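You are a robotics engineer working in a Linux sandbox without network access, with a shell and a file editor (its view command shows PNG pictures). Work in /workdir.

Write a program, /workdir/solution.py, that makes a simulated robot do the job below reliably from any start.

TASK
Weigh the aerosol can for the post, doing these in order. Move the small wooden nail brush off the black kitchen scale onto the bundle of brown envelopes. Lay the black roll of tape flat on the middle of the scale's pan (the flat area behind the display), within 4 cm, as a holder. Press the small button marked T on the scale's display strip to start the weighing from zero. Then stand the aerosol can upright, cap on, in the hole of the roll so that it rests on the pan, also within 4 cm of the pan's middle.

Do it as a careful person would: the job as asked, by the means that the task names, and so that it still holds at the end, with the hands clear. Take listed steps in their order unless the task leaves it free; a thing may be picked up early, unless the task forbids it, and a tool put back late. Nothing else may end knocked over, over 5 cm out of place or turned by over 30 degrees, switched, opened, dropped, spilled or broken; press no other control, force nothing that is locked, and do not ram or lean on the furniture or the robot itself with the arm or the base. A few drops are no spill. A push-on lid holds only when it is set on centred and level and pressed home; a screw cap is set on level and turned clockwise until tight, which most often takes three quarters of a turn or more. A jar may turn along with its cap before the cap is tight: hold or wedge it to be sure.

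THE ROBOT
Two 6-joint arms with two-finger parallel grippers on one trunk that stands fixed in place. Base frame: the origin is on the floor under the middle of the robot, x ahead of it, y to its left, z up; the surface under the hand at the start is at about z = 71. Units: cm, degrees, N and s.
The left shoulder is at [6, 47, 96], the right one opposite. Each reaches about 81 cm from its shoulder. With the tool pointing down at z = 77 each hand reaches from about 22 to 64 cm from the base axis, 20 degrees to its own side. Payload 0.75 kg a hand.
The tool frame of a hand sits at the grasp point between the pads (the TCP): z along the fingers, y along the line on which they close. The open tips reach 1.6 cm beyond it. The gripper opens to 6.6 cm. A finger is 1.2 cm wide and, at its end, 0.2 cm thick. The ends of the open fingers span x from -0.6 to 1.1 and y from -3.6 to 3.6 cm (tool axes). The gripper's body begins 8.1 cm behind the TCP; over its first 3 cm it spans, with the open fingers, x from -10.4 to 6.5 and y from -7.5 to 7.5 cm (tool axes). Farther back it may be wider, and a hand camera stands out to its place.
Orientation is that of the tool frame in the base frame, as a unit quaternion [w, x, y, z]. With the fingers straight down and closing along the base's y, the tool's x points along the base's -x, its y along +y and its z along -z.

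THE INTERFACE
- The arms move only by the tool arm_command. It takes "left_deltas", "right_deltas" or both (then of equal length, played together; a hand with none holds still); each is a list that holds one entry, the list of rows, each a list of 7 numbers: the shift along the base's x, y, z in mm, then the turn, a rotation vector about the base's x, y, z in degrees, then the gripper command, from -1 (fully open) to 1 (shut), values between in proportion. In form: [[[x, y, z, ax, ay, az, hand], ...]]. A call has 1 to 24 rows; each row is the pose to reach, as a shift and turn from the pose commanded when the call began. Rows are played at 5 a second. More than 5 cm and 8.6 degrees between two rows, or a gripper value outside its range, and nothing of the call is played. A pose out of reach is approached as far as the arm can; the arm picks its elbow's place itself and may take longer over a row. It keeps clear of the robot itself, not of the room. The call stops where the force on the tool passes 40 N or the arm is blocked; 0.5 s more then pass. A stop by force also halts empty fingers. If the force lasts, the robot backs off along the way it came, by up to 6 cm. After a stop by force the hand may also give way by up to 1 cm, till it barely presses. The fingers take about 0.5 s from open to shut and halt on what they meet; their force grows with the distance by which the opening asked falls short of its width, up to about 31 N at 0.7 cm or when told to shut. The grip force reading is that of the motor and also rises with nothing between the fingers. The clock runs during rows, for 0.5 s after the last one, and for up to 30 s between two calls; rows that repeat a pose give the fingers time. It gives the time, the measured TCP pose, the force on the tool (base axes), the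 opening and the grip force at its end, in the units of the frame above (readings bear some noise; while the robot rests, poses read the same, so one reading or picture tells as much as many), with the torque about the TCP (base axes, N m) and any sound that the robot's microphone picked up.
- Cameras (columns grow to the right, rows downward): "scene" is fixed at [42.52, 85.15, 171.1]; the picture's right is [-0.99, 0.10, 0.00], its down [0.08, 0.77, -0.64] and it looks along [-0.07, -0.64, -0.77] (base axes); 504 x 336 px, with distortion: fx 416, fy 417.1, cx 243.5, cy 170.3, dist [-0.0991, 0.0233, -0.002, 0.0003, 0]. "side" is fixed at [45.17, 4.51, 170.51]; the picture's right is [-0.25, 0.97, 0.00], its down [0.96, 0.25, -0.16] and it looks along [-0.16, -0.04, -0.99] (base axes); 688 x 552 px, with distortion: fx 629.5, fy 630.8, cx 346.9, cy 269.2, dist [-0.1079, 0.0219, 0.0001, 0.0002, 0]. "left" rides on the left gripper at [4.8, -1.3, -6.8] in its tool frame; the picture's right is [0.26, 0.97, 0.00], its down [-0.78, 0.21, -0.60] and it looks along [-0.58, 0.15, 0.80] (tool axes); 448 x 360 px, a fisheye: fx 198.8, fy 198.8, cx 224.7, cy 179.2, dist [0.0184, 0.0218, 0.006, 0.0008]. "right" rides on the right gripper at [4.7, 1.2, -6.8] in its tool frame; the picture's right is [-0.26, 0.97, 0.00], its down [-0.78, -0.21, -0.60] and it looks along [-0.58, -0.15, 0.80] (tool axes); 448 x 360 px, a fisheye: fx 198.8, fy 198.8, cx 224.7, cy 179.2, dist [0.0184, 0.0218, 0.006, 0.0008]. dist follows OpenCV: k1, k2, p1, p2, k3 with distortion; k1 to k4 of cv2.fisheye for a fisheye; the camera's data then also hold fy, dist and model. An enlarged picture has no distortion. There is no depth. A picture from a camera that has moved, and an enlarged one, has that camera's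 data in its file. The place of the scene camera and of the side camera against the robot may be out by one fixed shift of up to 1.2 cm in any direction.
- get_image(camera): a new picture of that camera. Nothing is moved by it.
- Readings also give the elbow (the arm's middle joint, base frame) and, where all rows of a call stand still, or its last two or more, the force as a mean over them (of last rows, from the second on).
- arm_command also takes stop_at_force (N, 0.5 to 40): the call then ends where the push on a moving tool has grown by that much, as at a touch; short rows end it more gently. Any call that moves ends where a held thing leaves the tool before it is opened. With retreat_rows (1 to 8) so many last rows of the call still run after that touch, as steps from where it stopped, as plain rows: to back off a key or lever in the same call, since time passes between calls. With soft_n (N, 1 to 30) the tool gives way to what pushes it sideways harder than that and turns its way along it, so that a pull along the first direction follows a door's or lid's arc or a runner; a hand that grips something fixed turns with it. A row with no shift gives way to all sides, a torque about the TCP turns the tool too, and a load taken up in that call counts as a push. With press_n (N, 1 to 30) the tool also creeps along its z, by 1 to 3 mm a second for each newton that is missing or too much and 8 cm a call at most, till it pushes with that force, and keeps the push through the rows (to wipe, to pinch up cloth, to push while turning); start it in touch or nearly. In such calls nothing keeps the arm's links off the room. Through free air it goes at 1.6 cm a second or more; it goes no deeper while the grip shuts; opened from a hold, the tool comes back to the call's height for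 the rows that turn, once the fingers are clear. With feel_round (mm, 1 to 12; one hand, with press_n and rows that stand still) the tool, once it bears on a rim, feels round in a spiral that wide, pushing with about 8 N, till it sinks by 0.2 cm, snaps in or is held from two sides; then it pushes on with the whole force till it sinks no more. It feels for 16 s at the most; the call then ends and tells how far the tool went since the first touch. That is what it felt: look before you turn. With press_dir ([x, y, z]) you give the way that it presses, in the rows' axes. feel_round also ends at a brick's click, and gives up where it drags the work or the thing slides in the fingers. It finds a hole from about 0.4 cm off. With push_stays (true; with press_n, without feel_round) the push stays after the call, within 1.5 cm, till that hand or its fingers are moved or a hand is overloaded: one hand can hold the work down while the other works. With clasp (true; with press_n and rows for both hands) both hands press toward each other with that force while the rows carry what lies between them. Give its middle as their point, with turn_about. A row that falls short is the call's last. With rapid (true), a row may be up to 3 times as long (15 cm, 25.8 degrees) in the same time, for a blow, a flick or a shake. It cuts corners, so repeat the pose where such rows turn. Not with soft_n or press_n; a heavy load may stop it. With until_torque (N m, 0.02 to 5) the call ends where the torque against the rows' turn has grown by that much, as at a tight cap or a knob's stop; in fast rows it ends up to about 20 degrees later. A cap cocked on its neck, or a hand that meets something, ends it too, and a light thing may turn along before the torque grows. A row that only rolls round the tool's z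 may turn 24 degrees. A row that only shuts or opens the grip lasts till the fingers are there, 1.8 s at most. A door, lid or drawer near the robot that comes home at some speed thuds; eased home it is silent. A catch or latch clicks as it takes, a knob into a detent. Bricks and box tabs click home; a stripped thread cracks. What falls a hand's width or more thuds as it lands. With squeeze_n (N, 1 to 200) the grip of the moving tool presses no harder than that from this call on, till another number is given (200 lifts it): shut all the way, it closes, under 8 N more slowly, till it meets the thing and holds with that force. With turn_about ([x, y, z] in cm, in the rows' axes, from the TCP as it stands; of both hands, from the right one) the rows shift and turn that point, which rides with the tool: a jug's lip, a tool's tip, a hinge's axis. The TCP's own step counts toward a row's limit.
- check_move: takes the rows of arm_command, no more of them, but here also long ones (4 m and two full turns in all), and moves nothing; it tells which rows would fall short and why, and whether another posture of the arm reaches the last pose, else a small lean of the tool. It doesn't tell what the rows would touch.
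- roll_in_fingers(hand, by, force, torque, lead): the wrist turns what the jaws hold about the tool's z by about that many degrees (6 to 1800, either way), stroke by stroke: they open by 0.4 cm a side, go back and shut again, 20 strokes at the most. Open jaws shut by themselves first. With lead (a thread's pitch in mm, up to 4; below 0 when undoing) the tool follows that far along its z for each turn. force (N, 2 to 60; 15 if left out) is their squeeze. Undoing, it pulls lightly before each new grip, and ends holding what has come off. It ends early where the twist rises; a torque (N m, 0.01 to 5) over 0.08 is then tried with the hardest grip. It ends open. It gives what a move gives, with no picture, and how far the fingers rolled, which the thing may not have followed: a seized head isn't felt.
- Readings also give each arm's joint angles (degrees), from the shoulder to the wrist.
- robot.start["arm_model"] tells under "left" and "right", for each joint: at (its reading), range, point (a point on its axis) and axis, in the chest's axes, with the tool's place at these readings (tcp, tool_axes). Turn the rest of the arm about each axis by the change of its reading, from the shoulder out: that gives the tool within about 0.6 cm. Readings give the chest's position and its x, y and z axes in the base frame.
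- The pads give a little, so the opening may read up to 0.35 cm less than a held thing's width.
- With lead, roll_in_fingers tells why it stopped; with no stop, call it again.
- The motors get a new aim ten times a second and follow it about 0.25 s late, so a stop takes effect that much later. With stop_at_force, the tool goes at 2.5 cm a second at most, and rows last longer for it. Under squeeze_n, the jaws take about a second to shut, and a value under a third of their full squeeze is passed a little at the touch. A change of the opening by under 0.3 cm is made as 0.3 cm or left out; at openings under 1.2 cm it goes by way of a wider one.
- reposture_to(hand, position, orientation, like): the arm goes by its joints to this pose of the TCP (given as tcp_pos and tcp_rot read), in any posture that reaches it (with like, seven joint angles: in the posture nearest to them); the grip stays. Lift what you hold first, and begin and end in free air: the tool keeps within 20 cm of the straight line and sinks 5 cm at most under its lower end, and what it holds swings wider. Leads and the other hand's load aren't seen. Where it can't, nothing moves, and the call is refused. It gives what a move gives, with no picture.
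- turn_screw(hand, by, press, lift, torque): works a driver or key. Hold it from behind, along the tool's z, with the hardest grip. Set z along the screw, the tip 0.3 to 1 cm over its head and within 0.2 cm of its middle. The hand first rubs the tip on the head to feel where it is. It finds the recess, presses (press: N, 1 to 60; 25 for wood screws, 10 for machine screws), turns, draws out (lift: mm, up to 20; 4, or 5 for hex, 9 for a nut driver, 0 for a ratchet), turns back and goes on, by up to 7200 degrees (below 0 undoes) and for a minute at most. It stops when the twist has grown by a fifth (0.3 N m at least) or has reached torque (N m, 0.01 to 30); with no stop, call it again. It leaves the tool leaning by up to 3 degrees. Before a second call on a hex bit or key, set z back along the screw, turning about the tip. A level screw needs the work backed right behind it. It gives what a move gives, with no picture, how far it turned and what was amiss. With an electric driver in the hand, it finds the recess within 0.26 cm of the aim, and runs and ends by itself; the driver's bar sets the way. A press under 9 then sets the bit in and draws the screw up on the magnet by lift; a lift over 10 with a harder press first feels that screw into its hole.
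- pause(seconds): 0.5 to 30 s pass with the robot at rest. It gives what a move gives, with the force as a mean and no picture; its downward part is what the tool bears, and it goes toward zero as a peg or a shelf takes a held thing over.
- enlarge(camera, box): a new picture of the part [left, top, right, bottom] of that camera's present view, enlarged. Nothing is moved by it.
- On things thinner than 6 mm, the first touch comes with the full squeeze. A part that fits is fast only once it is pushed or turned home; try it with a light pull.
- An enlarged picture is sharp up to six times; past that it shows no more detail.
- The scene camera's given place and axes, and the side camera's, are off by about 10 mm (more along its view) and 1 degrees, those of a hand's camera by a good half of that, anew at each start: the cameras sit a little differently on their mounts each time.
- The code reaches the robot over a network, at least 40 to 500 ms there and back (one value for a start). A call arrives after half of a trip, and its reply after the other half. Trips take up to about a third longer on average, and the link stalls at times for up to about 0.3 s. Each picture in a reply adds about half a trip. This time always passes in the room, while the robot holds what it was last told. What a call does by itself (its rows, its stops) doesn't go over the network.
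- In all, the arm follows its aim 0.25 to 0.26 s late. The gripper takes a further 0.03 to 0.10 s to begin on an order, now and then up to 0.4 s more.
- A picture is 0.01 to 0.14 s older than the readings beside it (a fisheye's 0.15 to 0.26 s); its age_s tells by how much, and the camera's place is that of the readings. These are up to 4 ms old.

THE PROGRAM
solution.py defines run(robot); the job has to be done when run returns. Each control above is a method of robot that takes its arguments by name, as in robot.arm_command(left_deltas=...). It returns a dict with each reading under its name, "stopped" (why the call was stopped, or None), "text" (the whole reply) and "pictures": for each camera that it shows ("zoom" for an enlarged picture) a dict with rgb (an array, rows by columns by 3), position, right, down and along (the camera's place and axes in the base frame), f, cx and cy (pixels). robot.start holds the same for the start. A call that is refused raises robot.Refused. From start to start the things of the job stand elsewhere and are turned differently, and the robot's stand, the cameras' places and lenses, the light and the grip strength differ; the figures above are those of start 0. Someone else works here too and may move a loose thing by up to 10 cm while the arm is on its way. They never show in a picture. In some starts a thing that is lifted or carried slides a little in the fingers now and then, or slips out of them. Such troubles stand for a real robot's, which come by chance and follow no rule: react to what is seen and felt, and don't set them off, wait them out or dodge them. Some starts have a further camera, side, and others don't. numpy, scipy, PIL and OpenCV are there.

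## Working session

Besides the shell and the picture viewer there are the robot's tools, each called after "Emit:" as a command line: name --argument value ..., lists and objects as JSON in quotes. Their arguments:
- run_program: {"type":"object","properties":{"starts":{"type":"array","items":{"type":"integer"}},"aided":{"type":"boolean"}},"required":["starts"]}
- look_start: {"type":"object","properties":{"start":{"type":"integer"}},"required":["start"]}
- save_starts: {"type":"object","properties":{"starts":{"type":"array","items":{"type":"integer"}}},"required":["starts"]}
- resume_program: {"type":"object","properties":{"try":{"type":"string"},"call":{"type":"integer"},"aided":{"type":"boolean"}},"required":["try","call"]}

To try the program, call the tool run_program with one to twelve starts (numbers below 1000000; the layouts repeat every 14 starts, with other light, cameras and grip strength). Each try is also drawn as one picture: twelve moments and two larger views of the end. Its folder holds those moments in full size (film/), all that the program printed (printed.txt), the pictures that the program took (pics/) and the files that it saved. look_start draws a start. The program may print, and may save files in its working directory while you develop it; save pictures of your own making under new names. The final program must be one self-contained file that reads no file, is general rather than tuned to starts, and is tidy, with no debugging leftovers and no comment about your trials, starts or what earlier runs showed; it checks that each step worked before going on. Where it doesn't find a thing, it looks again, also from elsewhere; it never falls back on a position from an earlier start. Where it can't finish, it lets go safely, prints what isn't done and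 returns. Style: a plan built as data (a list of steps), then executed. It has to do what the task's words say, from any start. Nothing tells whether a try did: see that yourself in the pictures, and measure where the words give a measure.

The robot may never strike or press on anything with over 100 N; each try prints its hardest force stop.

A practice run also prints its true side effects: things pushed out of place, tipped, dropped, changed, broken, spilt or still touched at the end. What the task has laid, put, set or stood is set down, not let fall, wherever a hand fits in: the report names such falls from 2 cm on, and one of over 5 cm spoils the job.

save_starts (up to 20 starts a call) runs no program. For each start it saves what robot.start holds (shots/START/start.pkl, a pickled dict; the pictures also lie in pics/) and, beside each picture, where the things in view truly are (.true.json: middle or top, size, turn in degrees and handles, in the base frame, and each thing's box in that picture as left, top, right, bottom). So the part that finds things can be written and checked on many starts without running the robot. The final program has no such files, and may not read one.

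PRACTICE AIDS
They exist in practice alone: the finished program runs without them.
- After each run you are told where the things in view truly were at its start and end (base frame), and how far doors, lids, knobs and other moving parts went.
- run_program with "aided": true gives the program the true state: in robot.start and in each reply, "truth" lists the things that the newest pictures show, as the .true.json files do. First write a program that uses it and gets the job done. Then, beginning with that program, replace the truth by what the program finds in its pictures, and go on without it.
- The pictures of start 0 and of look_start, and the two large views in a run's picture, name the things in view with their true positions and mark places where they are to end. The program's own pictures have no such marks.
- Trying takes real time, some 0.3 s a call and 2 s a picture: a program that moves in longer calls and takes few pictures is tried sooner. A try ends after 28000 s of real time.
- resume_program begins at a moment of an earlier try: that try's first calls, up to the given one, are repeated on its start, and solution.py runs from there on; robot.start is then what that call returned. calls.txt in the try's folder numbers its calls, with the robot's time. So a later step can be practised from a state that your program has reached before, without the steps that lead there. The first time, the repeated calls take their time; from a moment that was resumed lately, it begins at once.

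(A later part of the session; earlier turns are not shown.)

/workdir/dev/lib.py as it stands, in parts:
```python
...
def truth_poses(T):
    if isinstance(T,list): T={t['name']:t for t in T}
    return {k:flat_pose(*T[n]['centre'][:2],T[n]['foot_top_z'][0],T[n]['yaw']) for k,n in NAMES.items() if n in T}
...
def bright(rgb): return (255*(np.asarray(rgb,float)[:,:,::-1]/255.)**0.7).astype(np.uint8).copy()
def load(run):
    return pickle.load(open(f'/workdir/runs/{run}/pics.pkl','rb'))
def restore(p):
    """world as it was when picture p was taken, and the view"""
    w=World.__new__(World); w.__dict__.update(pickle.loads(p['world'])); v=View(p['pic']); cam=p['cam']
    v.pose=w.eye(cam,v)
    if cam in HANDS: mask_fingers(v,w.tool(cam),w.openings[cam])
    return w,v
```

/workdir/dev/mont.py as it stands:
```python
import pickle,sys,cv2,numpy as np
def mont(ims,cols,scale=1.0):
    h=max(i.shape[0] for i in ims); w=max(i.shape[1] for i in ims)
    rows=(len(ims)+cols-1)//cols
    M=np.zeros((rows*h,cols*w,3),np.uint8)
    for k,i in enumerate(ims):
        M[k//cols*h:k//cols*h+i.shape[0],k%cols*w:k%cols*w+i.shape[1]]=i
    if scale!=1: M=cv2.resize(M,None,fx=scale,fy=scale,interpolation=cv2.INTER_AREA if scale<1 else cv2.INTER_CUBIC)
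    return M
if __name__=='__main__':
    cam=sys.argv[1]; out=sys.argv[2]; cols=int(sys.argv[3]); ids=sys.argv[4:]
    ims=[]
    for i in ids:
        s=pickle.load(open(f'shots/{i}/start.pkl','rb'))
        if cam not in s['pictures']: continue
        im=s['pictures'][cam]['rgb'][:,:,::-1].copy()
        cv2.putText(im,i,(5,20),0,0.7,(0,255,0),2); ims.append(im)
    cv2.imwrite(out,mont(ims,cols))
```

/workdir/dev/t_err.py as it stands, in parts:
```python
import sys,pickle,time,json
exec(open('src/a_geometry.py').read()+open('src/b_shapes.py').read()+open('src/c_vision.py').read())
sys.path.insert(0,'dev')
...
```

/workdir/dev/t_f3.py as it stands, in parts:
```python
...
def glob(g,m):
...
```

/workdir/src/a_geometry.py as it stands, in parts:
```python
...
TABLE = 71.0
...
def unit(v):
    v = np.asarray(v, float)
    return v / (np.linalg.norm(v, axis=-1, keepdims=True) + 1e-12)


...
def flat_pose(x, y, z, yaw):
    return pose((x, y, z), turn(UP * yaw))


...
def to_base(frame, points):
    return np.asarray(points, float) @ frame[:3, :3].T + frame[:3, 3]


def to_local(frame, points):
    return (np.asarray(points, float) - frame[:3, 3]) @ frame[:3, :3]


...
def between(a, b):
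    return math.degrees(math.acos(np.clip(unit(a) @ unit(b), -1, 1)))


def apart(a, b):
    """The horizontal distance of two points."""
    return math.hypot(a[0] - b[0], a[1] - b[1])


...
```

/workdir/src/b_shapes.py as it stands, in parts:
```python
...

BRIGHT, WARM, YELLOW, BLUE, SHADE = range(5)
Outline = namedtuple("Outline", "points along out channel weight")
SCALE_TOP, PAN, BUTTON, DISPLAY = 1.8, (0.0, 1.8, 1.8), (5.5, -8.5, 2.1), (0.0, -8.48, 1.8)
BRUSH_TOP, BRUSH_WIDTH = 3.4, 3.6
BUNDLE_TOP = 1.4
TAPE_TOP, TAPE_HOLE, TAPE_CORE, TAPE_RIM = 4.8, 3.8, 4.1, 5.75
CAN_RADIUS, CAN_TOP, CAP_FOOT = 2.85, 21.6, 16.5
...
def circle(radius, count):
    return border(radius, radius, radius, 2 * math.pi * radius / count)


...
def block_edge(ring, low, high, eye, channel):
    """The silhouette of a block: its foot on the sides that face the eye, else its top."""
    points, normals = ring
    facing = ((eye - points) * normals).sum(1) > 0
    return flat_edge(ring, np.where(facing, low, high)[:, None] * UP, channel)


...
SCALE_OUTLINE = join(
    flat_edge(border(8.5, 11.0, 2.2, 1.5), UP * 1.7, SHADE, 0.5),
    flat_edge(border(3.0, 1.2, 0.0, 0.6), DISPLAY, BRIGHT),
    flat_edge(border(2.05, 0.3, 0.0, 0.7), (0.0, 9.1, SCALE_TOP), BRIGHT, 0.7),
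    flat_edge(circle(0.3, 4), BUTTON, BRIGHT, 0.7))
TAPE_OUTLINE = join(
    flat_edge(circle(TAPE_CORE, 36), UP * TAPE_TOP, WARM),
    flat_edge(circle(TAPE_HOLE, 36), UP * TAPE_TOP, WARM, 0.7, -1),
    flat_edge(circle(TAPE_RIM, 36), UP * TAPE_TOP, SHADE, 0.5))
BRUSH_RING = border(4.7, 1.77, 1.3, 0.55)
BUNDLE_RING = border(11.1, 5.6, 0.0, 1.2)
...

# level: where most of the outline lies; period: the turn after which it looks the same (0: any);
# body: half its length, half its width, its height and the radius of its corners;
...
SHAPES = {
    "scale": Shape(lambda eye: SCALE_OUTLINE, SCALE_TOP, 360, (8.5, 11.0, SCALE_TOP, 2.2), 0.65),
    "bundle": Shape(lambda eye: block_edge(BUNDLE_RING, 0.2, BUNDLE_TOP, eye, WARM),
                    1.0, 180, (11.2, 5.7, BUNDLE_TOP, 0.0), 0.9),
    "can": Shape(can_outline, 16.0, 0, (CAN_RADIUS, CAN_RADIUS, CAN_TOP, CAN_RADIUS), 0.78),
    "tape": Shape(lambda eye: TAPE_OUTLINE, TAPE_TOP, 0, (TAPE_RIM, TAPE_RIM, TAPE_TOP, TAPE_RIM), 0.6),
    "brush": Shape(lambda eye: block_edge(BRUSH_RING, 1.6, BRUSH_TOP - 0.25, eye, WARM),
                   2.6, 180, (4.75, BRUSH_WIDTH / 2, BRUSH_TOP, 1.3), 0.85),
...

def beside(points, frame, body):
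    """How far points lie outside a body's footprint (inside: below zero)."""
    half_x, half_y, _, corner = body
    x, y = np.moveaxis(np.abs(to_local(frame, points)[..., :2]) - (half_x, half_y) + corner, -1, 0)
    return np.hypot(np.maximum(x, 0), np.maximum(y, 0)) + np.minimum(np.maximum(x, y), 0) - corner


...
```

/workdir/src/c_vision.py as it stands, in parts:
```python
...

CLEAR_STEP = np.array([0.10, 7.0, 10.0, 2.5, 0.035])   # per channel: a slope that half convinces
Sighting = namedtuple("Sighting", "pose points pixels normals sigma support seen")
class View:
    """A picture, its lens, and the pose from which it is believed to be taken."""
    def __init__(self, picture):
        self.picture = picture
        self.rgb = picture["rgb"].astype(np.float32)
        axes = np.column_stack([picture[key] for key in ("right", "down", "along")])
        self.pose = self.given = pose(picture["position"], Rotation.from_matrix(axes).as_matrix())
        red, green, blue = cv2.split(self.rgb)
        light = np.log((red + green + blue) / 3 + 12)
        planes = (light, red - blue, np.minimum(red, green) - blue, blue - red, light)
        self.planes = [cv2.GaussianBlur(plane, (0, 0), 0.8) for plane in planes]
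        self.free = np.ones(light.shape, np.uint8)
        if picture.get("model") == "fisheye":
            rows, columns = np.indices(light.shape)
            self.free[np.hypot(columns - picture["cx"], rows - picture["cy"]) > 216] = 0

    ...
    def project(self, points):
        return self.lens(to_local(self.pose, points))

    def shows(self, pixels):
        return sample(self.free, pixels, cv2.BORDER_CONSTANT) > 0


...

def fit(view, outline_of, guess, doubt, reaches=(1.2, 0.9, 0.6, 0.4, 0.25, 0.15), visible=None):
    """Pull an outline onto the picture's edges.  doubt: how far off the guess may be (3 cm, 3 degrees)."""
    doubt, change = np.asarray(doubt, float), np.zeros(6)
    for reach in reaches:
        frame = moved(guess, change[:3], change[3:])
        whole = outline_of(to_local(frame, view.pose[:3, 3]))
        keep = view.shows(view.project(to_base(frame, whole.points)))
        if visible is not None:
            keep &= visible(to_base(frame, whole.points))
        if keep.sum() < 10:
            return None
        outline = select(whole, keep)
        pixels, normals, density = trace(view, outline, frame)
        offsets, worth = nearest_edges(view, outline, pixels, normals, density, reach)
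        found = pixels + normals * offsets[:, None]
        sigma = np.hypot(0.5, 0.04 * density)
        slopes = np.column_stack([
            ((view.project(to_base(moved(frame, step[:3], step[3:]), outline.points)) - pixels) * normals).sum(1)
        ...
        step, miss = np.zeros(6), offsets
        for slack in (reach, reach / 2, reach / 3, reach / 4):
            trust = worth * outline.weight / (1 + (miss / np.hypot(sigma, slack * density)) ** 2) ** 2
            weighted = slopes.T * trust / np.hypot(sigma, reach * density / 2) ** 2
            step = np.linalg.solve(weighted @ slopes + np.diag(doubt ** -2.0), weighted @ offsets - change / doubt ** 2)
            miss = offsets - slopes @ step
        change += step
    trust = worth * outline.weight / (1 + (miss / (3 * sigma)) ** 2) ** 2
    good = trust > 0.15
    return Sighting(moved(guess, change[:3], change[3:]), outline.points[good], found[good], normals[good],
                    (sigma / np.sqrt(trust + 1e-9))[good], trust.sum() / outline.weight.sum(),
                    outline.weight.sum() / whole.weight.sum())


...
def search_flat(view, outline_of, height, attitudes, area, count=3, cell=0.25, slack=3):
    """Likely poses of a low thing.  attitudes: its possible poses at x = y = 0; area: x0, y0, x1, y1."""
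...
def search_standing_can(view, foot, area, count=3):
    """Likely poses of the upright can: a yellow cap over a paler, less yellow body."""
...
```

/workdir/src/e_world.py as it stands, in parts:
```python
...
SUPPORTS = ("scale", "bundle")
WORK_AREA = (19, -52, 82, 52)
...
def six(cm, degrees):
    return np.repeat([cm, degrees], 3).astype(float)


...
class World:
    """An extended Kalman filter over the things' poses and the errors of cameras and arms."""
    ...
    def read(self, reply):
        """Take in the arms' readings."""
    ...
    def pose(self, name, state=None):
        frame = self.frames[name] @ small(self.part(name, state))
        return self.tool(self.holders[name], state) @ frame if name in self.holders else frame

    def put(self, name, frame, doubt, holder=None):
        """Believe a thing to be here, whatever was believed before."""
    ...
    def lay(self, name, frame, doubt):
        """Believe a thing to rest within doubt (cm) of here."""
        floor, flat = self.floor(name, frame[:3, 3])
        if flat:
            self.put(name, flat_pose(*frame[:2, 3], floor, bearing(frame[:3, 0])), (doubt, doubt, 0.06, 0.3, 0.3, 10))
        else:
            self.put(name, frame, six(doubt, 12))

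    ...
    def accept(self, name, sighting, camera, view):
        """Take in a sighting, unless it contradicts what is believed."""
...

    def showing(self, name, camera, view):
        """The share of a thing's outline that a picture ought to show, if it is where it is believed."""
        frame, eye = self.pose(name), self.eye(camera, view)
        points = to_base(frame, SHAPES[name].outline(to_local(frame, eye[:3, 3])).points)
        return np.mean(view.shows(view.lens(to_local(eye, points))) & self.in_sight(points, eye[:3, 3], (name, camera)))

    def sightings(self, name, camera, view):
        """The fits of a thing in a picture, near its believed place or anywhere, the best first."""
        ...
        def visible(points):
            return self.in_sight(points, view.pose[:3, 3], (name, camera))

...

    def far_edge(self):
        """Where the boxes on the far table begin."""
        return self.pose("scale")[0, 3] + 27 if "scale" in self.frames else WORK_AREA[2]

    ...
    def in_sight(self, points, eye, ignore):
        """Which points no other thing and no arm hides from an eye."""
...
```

```bash
cd /workdir; cp -r src /tmp/src_bak1; python3 - <<'E'
import re
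def sub(f,a,b):
    s=open(f).read(); assert s.count(a)==1,(f,a,s.count(a)); open(f,'w').write(s.replace(a,b))
sub('src/b_shapes.py','BRIGHT, WARM, YELLOW, BLUE, SHADE = range(5)','BRIGHT, WARM, YELLOW, BLUE, WOOD, SHADE = range(6)')
sub('src/b_shapes.py','BRUSH_TOP - 0.25, eye, WARM)','BRUSH_TOP - 0.25, eye, WOOD)')
sub('src/c_vision.py','[0.10, 7.0, 10.0, 2.5, 0.035]','[0.10, 7.0, 10.0, 2.5, 0.035, 0.035]')
sub('src/c_vision.py','''        planes = (light, red - blue, np.minimum(red, green) - blue, blue - red, light)
''','''        wood = np.log((red + 25) / (blue + 25))
        planes = (light, red - blue, np.minimum(red, green) - blue, blue - red, wood, light)
''')
E
cat > dev/t_b.py <<'E'
exec(open('dev/lib.py').read())
P=load('005_start0')
_init=View.__init__
for c,step in ((25,.035),(25,.025),(12,.04),(40,.025)):
    def init(s,p):
        _init(s,p); r,g,b=cv2.split(s.rgb); s.planes[WOOD]=cv2.GaussianBlur(np.log((r+c)/(b+c)),(0,0),.8)
    View.__init__=init; CLEAR_STEP[WOOD]=step
    line=[]
    for i in (8,10,11,12,13,14):
        w,v=restore(P[i]); S=w.sightings('brush',P[i]['cam'],v); line.append([round(x.support/.85,2) for x in S[:2]])
    tr,fa=[],[]
    for s in range(0,20,2):
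        st=pickle.load(open(f'shots/{s}/start.pkl','rb')); T={}
        for f in glob.glob(f'shots/{s}/pics/*.true.json'):
            for t in json.load(open(f))['things']: T[t['name']]=t
        TP=truth_poses(T)
        for cam in ('side','scene'):
            w=World(st); w.lay('scale',TP['scale'],1)
            S=w.sightings('brush',cam,View(st['pictures'][cam]))
            tr.append(max([x.support/.85 for x in S if apart(x.pose[:3,3],TP['brush'][:3,3])<4],default=0))
            fa.append(max([x.support/.85 for x in S if apart(x.pose[:3,3],TP['brush'][:3,3])>4 and x.seen>.5],default=0))
    print(c,step,np.array(line,object).tolist(),'\n true',np.sort(tr),'\n false',np.sort(fa)[::-1][:8])
E
python3 dev/t_b.py | sed 's/np.float64//g'
```

```text
25 0.035 [[(1.01), (1.0)], [(0.9), (0.9)], [(0.95)], [(0.54)], [(0.54)], [(0.54), (0.53)]] 
 true [0.39 0.54 0.64 0.64 0.72 0.74 0.74 0.77 0.78 0.8  0.81 0.88 0.88 0.88 0.88 0.89 0.96 0.97 0.98 1.09] 
 false [0.81 0.63 0.63 0.62 0.59 0.59 0.54 0.53]
25 0.025 [[(1.06), (1.05)], [(0.96), (0.96)], [(1.01)], [(0.6)], [(0.6)], [(0.61), (0.59)]] 
 true [0.   0.41 0.57 0.69 0.76 0.76 0.8  0.83 0.83 0.85 0.9  0.91 0.91 0.92 0.93 0.93 0.94 1.01 1.03 1.11] 
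 false [0.85 0.7  0.63 0.63 0.61 0.56 0.55 0.55]
12 0.04 [[(0.99), (0.99)], [(0.87), (0.87)], [(0.94)], [(0.55)], [(0.55)], [(0.53), (0.52)]] 
 true [0.   0.   0.38 0.52 0.64 0.69 0.7  0.74 0.75 0.75 0.76 0.8  0.86 0.86 0.87 0.89 0.92 0.95 0.97 1.08] 
 false [0.79 0.73 0.69 0.64 0.63 0.63 0.63 0.55]
40 0.025 [[(1.05), (1.05)], [(0.97), (0.97)], [(1.02)], [(0.57)], [(0.57)], [(0.59), (0.55)]] 
 true [0.42 0.57 0.68 0.73 0.76 0.8  0.82 0.85 0.87 0.88 0.88 0.91 0.93 0.93 0.99 1.01 1.02 1.03 1.06 1.12] 
 false [0.87 0.72 0.63 0.63 0.62 0.6  0.55 0.55]
```

```bash
cd /workdir; python3 - <<'E'
exec(open('dev/lib.py').read())
P=load('005_start0'); ims=[]
for i in (12,14):
    w,v=restore(P[i]); S=w.sightings('brush',P[i]['cam'],v)[0]
    pl=v.planes[WOOD]; im=cv2.cvtColor(np.clip((pl-.3)/.55*255,0,255).astype(np.uint8),cv2.COLOR_GRAY2BGR); im2=bright(v.rgb)
    o=SHAPES['brush'].outline(to_local(S.pose,v.pose[:3,3])); px=v.project(to_base(S.pose,o.points))
    for I in (im,im2):
        I=cv2.resize(I[20:240,160:340],None,fx=2,fy=2,interpolation=cv2.INTER_CUBIC)
        for x,y in (px-(160,20))*2: cv2.circle(I,(int(x),int(y)),1,(0,0,255),-1)
        for x,y in (S.pixels-(160,20))*2: cv2.circle(I,(int(x),int(y)),2,(0,255,0),-1)
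        ims.append(I)
    print(pl[80,190:280:2].round(2))
cv2.imwrite('/tmp/m.png',mont(ims,4))
E
```

```text
[0.63 0.64 0.64 0.65 0.66 0.66 0.66 0.67 0.67 0.66 0.67 0.63 0.61 0.61 0.61 0.63 0.69 0.71 0.71 0.73 0.74 0.73 0.72 0.72 0.72 0.73 0.73 0.74 0.73 0.72 0.72 0.73 0.73 0.73 0.72 0.74 0.75 0.75 0.74
 0.73 0.72 0.73 0.74 0.74 0.73]
[0.61 0.59 0.59 0.59 0.59 0.59 0.6  0.6  0.61 0.61 0.6  0.62 0.68 0.73 0.74 0.73 0.73 0.74 0.75 0.76 0.75 0.75 0.75 0.74 0.74 0.73 0.74 0.75 0.73 0.74 0.75 0.73 0.72 0.74 0.74 0.73 0.75 0.72 0.68
 0.65 0.6  0.61 0.63 0.64 0.65]
```

View /tmp/m.png

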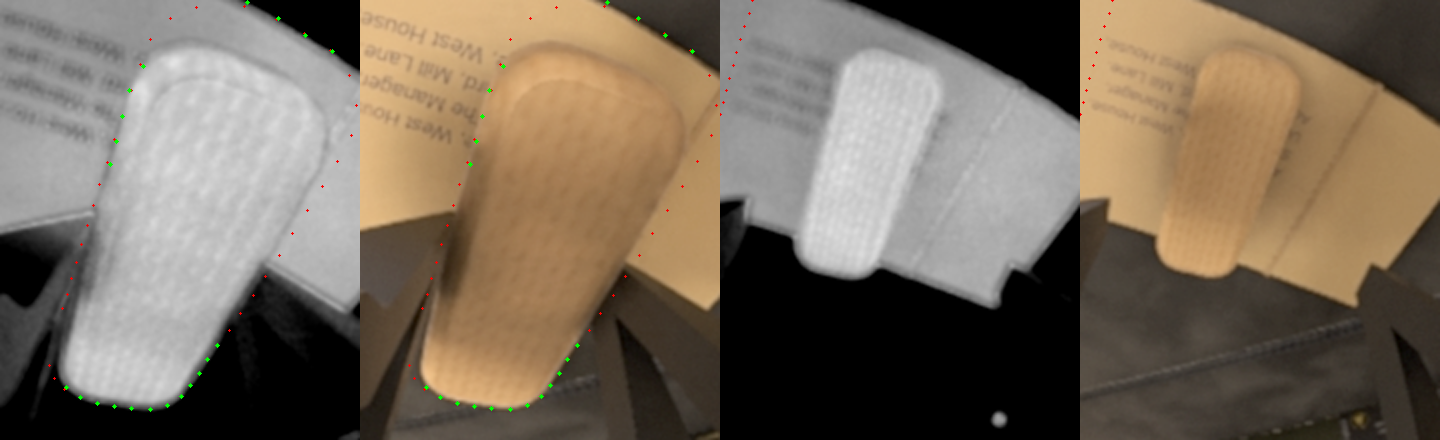

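```bash
cd /workdir; cat > dev/t_b.py <<'E'
exec(open('dev/lib.py').read())
P=load('005_start0')
_init=View.__init__
for c,step in ((60,.012),(40,.012),(40,.018),(100,.008),(0,7)):
    def init(s,p):
        _init(s,p); r,g,b=cv2.split(s.rgb); s.planes[WOOD]=cv2.GaussianBlur(np.log((r+c)/(b+c)) if c else r-b,(0,0),.8)
    View.__init__=init; CLEAR_STEP[WOOD]=step
    line=[]
    for i in (8,10,11,12,13,14):
        w,v=restore(P[i]); S=w.sightings('brush',P[i]['cam'],v)
        n=fit(v,SHAPES['brush'].outline,w.pose('brush'),(1,1,1.5,4,4,6),reaches=(.5,.4,.3,.2,.15))
        line.append([round(x.support/.85,2) for x in [n]+S[:1]])
    tr,fa=[],[]
    for s in range(0,20,2):
        st=pickle.load(open(f'shots/{s}/start.pkl','rb')); T={}
        for f in glob.glob(f'shots/{s}/pics/*.true.json'):
            for t in json.load(open(f))['things']: T[t['name']]=t
        TP=truth_poses(T)
        for cam in ('side','scene'):
            w=World(st); w.lay('scale',TP['scale'],1)
            S=w.sightings('brush',cam,View(st['pictures'][cam]))
            tr.append(max([x.support/.85 for x in S if apart(x.pose[:3,3],TP['brush'][:3,3])<4],default=0))
            fa.append(max([x.support/.85 for x in S if apart(x.pose[:3,3],TP['brush'][:3,3])>4 and x.seen>.5],default=0))
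    print(c,step,np.array(line,object).tolist(),'\n true',np.sort(tr),'\n false',np.sort(fa)[::-1][:8])
E
python3 dev/t_b.py | sed 's/np.float64//g'
```

```text
60 0.012 [[(1.11), (1.12)], [(1.06), (1.06)], [(1.1), (1.09)], [(0.79), (0.63)], [(0.87), (0.62)], [(0.88), (0.83)]] 
 true [0.53 0.61 0.64 0.77 0.8  0.81 0.82 0.85 0.86 0.86 0.86 0.89 0.9  0.9  0.98 1.04 1.05 1.06 1.07 1.15] 
 false [0.9  0.8  0.73 0.73 0.68 0.66 0.66 0.59]
40 0.012 [[(1.1), (1.11)], [(1.05), (1.05)], [(1.09), (1.08)], [(0.88), (0.65)], [(0.92), (0.93)], [(0.87), (0.86)]] 
 true [0.44 0.61 0.74 0.77 0.8  0.88 0.88 0.88 0.89 0.89 0.92 0.92 0.94 0.96 1.01 1.04 1.06 1.07 1.08 1.14] 
 false [0.91 0.8  0.75 0.71 0.71 0.7  0.69 0.6 ]
40 0.018 [[(1.08), (1.09)], [(1.01), (1.02)], [(1.06), (1.06)], [(0.76), (0.61)], [(0.82), (0.62)], [(0.65), (0.66)]] 
 true [0.44 0.59 0.73 0.75 0.79 0.84 0.85 0.87 0.89 0.9  0.9  0.92 0.95 0.97 1.02 1.04 1.06 1.06 1.08 1.13] 
 false [0.91 0.72 0.66 0.64 0.64 0.58 0.58 0.57]
100 0.008 [[(1.14), (1.14)], [(1.1), (1.1)], [(1.12), (1.12)], [(0.8), (0.63)], [(0.88), (0.71)], [(0.93), (0.93)]] 
 true [0.58 0.65 0.66 0.69 0.78 0.78 0.81 0.87 0.87 0.89 0.92 0.92 0.99 1.   1.02 1.04 1.06 1.08 1.09 1.16] 
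 false [0.8  0.79 0.72 0.67 0.65 0.63 0.62 0.58]
0 7 [[(1.0), (1.0)], [(0.86), (0.86)], [(0.9), (0.9)], [(0.53), (0.49)], [(0.49), (0.46)], [(0.53), (0.53)]] 
 true [0.   0.74 0.82 0.89 0.92 0.98 0.99 1.01 1.03 1.04 1.05 1.06 1.06 1.07 1.07 1.08 1.09 1.09 1.1  1.11] 
 false [1.04 0.73 0.59 0.59 0.57 0.56 0.55 0.55]
```

```bash
cd /workdir; python3 - <<'E'
def sub(f,a,b):
    s=open(f).read(); assert s.count(a)==1,(f,a,s.count(a)); open(f,'w').write(s.replace(a,b))
sub('src/b_shapes.py','BRUSH_TOP - 0.25, eye, WOOD)','BRUSH_TOP - 0.25, eye, WARM)')
sub('src/c_vision.py','2.5, 0.035, 0.035]','2.5, 0.012, 0.035]')
sub('src/c_vision.py','(red + 25) / (blue + 25)','(red + 40) / (blue + 40)')
sub('src/c_vision.py','''    good = trust > 0.15
''','''    good, mean = trust > 0.15, trust.sum() / outline.weight.sum()
    lopsided = np.linalg.norm((trust - mean * outline.weight) @ normals) / outline.weight.sum()
''')
sub('src/c_vision.py','[good], trust.sum() / outline.weight.sum(),','[good], mean - LOP * lopsided,')
E
cat > dev/t_w.py <<'E'
exec(open('dev/lib.py').read())
LOP=float(sys.argv[1])
R={n:[] for n in SHAPES}
for s in range(20):
    st=pickle.load(open(f'shots/{s}/start.pkl','rb')); T={}
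    for f in glob.glob(f'shots/{s}/pics/*.true.json'):
        for t in json.load(open(f))['things']: T[t['name']]=t
    TP=truth_poses(T)
    for cam in ('side','scene'):
        v=View(st['pictures'][cam])
        for n in SHAPES:
            w2=World(st)
            if n!='scale': w2.lay('scale',TP['scale'],1)
            for x in w2.sightings(n,cam,v):
                R[n].append((s,cam,apart(x.pose[:3,3],TP[n][:3,3])<5.5 and (n!='scale' or between(x.pose[:3,0],TP[n][:3,0])<20),x.support/SHAPES[n].plain,x.seen))
for n in R:
    best={}
    for s,c,ok,q,seen in R[n]:
        if ok and q>best.get((s,c),(0,0))[0]: best[s,c]=(q,seen)
    q=np.array(sorted(best.values()))[:,0]
    print(n,'true',len(best),q[:9],'med',np.median(q).round(2),'\n   false',np.sort([r[3] for r in R[n] if not r[2] and r[4]>.5])[::-1][:9])
E
python3 dev/t_w.py 0 > /tmp/a.txt & python3 dev/t_w.py 1 > /tmp/b.txt; wait; cat /tmp/a.txt /tmp/b.txt
```

```text
scale true 40 [0.73 0.81 0.87 0.88 0.91 0.93 0.93 0.97 0.97] med 1.19 
   false [0.91 0.89 0.88 0.86 0.85 0.83 0.81 0.79 0.77]
bundle true 40 [0.85 0.88 0.92 0.94 0.94 0.95 0.96 0.96 0.97] med 1.0 
   false [0.59 0.53 0.5  0.49 0.48 0.47 0.41 0.37 0.36]
can true 40 [0.36 0.49 0.61 0.82 0.84 0.9  0.92 0.94 0.94] med 1.04 
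   false [0.43 0.23 0.23 0.2  0.2  0.19 0.18 0.18 0.17]
tape true 38 [0.54 0.62 0.63 0.68 0.68 0.69 0.69 0.76 0.76] med 0.89 
   false [0.6  0.54 0.48 0.47 0.47 0.47 0.45 0.45 0.43]
brush true 39 [0.65 0.74 0.81 0.82 0.88 0.89 0.92 0.92 0.98] med 1.04 
   false [0.89 0.73 0.66 0.62 0.59 0.59 0.59 0.57 0.57]
scale true 40 [0.67 0.69 0.69 0.74 0.75 0.79 0.8  0.83 0.84] med 1.14 
   false [0.86 0.82 0.81 0.78 0.77 0.76 0.76 0.74 0.7 ]
bundle true 40 [0.73 0.84 0.85 0.87 0.87 0.89 0.91 0.91 0.94] med 0.99 
   false [0.56 0.29 0.18 0.18 0.18 0.17 0.15 0.13 0.13]
can true 40 [0.21 0.34 0.39 0.67 0.68 0.71 0.79 0.85 0.85] med 0.98 
   false [0.31 0.17 0.17 0.15 0.14 0.12 0.12 0.07 0.06]
tape true 38 [0.4  0.45 0.48 0.48 0.49 0.51 0.55 0.56 0.59] med 0.79 
   false [0.43 0.41 0.32 0.3  0.29 0.29 0.29 0.28 0.28]
brush true 39 [0.4  0.55 0.64 0.65 0.74 0.76 0.76 0.77 0.92] med 1.02 
   false [0.75 0.42 0.36 0.34 0.34 0.32 0.32 0.32 0.29]
```

```bash
cd /workdir; python3 - <<'E'
def sub(f,a,b):
    s=open(f).read(); assert s.count(a)==1,(f,a,s.count(a)); open(f,'w').write(s.replace(a,b))
f='src/c_vision.py'
sub(f,'mean - LOP * lopsided,\n                    outline.weight','mean - lopsided, outline.weight')
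sub(f,'def fit(view, outline_of, guess, doubt, reaches=(1.2, 0.9, 0.6, 0.4, 0.25, 0.15), visible=None):\n    """Pull an outline onto the picture\'s edges.  doubt: how far off the guess may be (3 cm, 3 degrees)."""\n    doubt, change = np.asarray(doubt, float), np.zeros(6)\n    for reach in reaches:',
 'def fit(view, outline_of, guess, first_reach, visible):\n    """Pull an outline onto the picture\'s edges, from up to first_reach (cm) away."""\n    doubt, change = np.array([1, 1, 1.5, 4, 4, 6.0]), np.zeros(6)\n    for reach in np.geomspace(first_reach, 0.15, 6):')
sub(f,'''        keep = view.shows(view.project(to_base(frame, whole.points)))
        if visible is not None:
            keep &= visible(to_base(frame, whole.points))
''','''        keep = visible(to_base(frame, whole.points))
''')
f='src/b_shapes.py'
s=open(f).read(); a=s.index('# level: where most'); b=s.index('def beside')
s=s[:a]+'''def brush_outline(channel):
    return lambda eye: block_edge(BRUSH_RING, 1.6, BRUSH_TOP - 0.25, eye, channel)


# outlines: for an eye in the thing's frame; level: where most of them lie;
# period: the turn after which it looks the same (0: any);
# body: half its length, half its width, its height and the radius of its corners;
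# plain: the share of its outline that a good picture shows.
Shape = namedtuple("Shape", "outlines level period body plain")
SHAPES = {
    "scale": Shape([lambda eye: SCALE_OUTLINE], SCALE_TOP, 360, (8.5, 11.0, SCALE_TOP, 2.2), 0.65),
    "bundle": Shape([lambda eye: block_edge(BUNDLE_RING, 0.2, BUNDLE_TOP, eye, WARM)],
                    1.0, 180, (11.2, 5.7, BUNDLE_TOP, 0.0), 0.9),
    "can": Shape([can_outline], 16.0, 0, (CAN_RADIUS, CAN_RADIUS, CAN_TOP, CAN_RADIUS), 0.72),
    "tape": Shape([lambda eye: TAPE_OUTLINE], TAPE_TOP, 0, (TAPE_RIM, TAPE_RIM, TAPE_TOP, TAPE_RIM), 0.52),
    "brush": Shape([brush_outline(WARM), brush_outline(WOOD)], 2.6, 180, (4.75, BRUSH_WIDTH / 2, BRUSH_TOP, 1.3), 0.85),
}


'''+s[b:]
open(f,'w').write(s)
f='src/e_world.py'
s=open(f).read(); a=s.index('    def showing'); b=s.index('    def far_edge')
s=s[:a]+'''    def legible(self, name, camera, view, points):
        """Which points of a thing a picture shows, and not from so low that their edges run together."""
        eye = view.pose[:3, 3]
        steep = unit(eye - points)[:, 2] > 0.42
        return (view.shows(view.project(points)) & self.in_sight(points, eye, (name, camera))
                & (steep | (name == "can") | (self.holders.get(name) == camera)))

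    def showing(self, name, camera, view):
        """The share of a thing's outline that a picture ought to show, if it is where it is believed."""
        frame = self.pose(name)
        outline = SHAPES[name].outlines[0](to_local(frame, view.pose[:3, 3]))
        return self.legible(name, camera, view, to_base(frame, outline.points)).mean()

    def sightings(self, name, camera, view):
        """The fits of a thing in a picture, near its believed place or anywhere, the best first."""
        shape, believed, area, floor = SHAPES[name], [], WORK_AREA, TABLE + 0.9 * (name not in SUPPORTS)
        if name in self.frames:
            believed = [self.pose(name)]
            x, y, _ = place = believed[0][:3, 3]
            area, floor = (x - 13, y - 13, x + 13, y + 13), self.floor(name, place)[0]
        fits = []
        for outline in shape.outlines:
            if name in self.holders:
                found = []
            elif name == "can":
                found = search_standing_can(view, floor, area)
            else:
                attitudes = [flat_pose(0, 0, floor, yaw) for yaw in range(0, max(shape.period, 1), 6)]
                found = search_flat(view, outline, floor + shape.level, attitudes, area)
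            found = [guess for guess in found if guess[0, 3] < self.far_edge() + 3 - shape.body[1]]
            fits += [fit(view, outline, guess, reach, lambda points: self.legible(name, camera, view, points))
                     for guesses, reach in ((believed, 0.5), (believed + found, 1.2)) for guess in guesses]
        return sorted(filter(None, fits), key=lambda one: -one.support * min(1, one.seen + 0.4))

    def observe(self, name, camera, view):
        """Look for a thing in a picture: True if it is seen, False if it is missed, None if it is hidden."""
        view.pose, plain = self.eye(camera, view), SHAPES[name].plain
        showing = self.showing(name, camera, view) if name in self.frames else 1.0
        sightings = self.sightings(name, camera, view) if showing > 0.15 else []
        clear = [one for one in sightings if one.support > 0.6 * plain and one.seen > 0.5 and showing > 0.45]
        least = max([0.45 * plain] + [one.support - 0.25 * plain for one in clear])
        if name in self.frames and any(self.accept(name, one, camera, view) for one in sightings
                                       if one.support > least and one.seen > 0.15):
            return True
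        if not clear:
            return False if showing > 0.6 else None
        if name not in self.holders:
            self.lay(name, clear[0].pose, 5.0)
            if self.accept(name, clear[0], camera, view):
                return True
        self.put(name, clear[0].pose, six(1.5, 10), self.holders.get(name))
        return self.accept(name, clear[0], camera, view)

'''+s[b:]
open(f,'w').write(s)
E
sed -i '/^LOP=/d' dev/t_w.py; sed -i "s/            for x in w2.sightings/            v.pose=w2.eye(cam,v)\n            for x in w2.sightings/" dev/t_w.py; time python3 dev/t_w.py
```

```text
scale true 40 [0.67 0.69 0.7  0.75 0.75 0.79 0.8  0.83 0.86] med 1.14 
   false [0.87 0.82 0.81 0.78 0.78 0.76 0.76 0.74 0.69]
bundle true 40 [0.74 0.84 0.85 0.87 0.87 0.89 0.91 0.92 0.93] med 0.99 
   false [0.56 0.29 0.18 0.18 0.17 0.15 0.14 0.14 0.14]
can true 40 [0.04 0.23 0.37 0.73 0.74 0.77 0.85 0.92 0.93] med 1.07 
   false [0.33 0.19 0.18 0.16 0.15 0.13 0.13 0.07 0.07]
tape true 38 [0.46 0.52 0.54 0.56 0.56 0.58 0.64 0.65 0.68] med 0.91 
   false [0.51 0.38 0.34 0.34 0.34 0.34 0.34 0.33 0.33]
brush true 40 [0.55 0.64 0.79 0.8  0.82 0.82 0.87 0.88 0.9 ] med 1.02 
   false [0.86 0.84 0.75 0.74 0.68 0.56 0.55 0.54 0.5 ]
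real	0m23.386s
user	0m23.300s
sys	0m0.513s
```

```bash
cd /workdir; cat > dev/t_b.py <<'E'
exec(open('dev/lib.py').read())
ims=[]
for s in range(20):
    st=pickle.load(open(f'shots/{s}/start.pkl','rb')); T={}
    for f in glob.glob(f'shots/{s}/pics/*.true.json'):
        for t in json.load(open(f))['things']: T[t['name']]=t
    TP=truth_poses(T)
    for cam in ('side','scene'):
        w=World(st); v=View(st['pictures'][cam])
        for n in ('scale','bundle','can','tape'): w.observe(n,cam,v)
        S=w.sightings('brush',cam,v)
        for x in S:
            if apart(x.pose[:3,3],TP['brush'][:3,3])>4 and x.seen>.5 and x.support/.85>.55:
                print(s,cam,x.pose[:3,3],round(x.support/.85,2),round(x.seen,2),'best',round(S[0].support/.85,2))
                im=cv2.resize(bright(v.rgb),None,fx=3,fy=3); c=(x.pixels.mean(0)*3).astype(int)
                for a,b in x.pixels*3+1: cv2.circle(im,(int(a),int(b)),1,(0,0,255),-1)
                ims.append(im[max(0,c[1]-120):c[1]+120,max(0,c[0]-120):c[0]+120]); break
cv2.imwrite('/tmp/m.png',mont(ims,5))
E
python3 dev/t_b.py
```

```text
4 side [ 68.91 -13.3   72.76] 0.57 1.0 best 1.08
16 scene [50.27 12.52 73.04] 0.55 1.0 best 0.85
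19 scene [ 60.91 -25.02  72.13] 0.79 0.54 best 0.93
```

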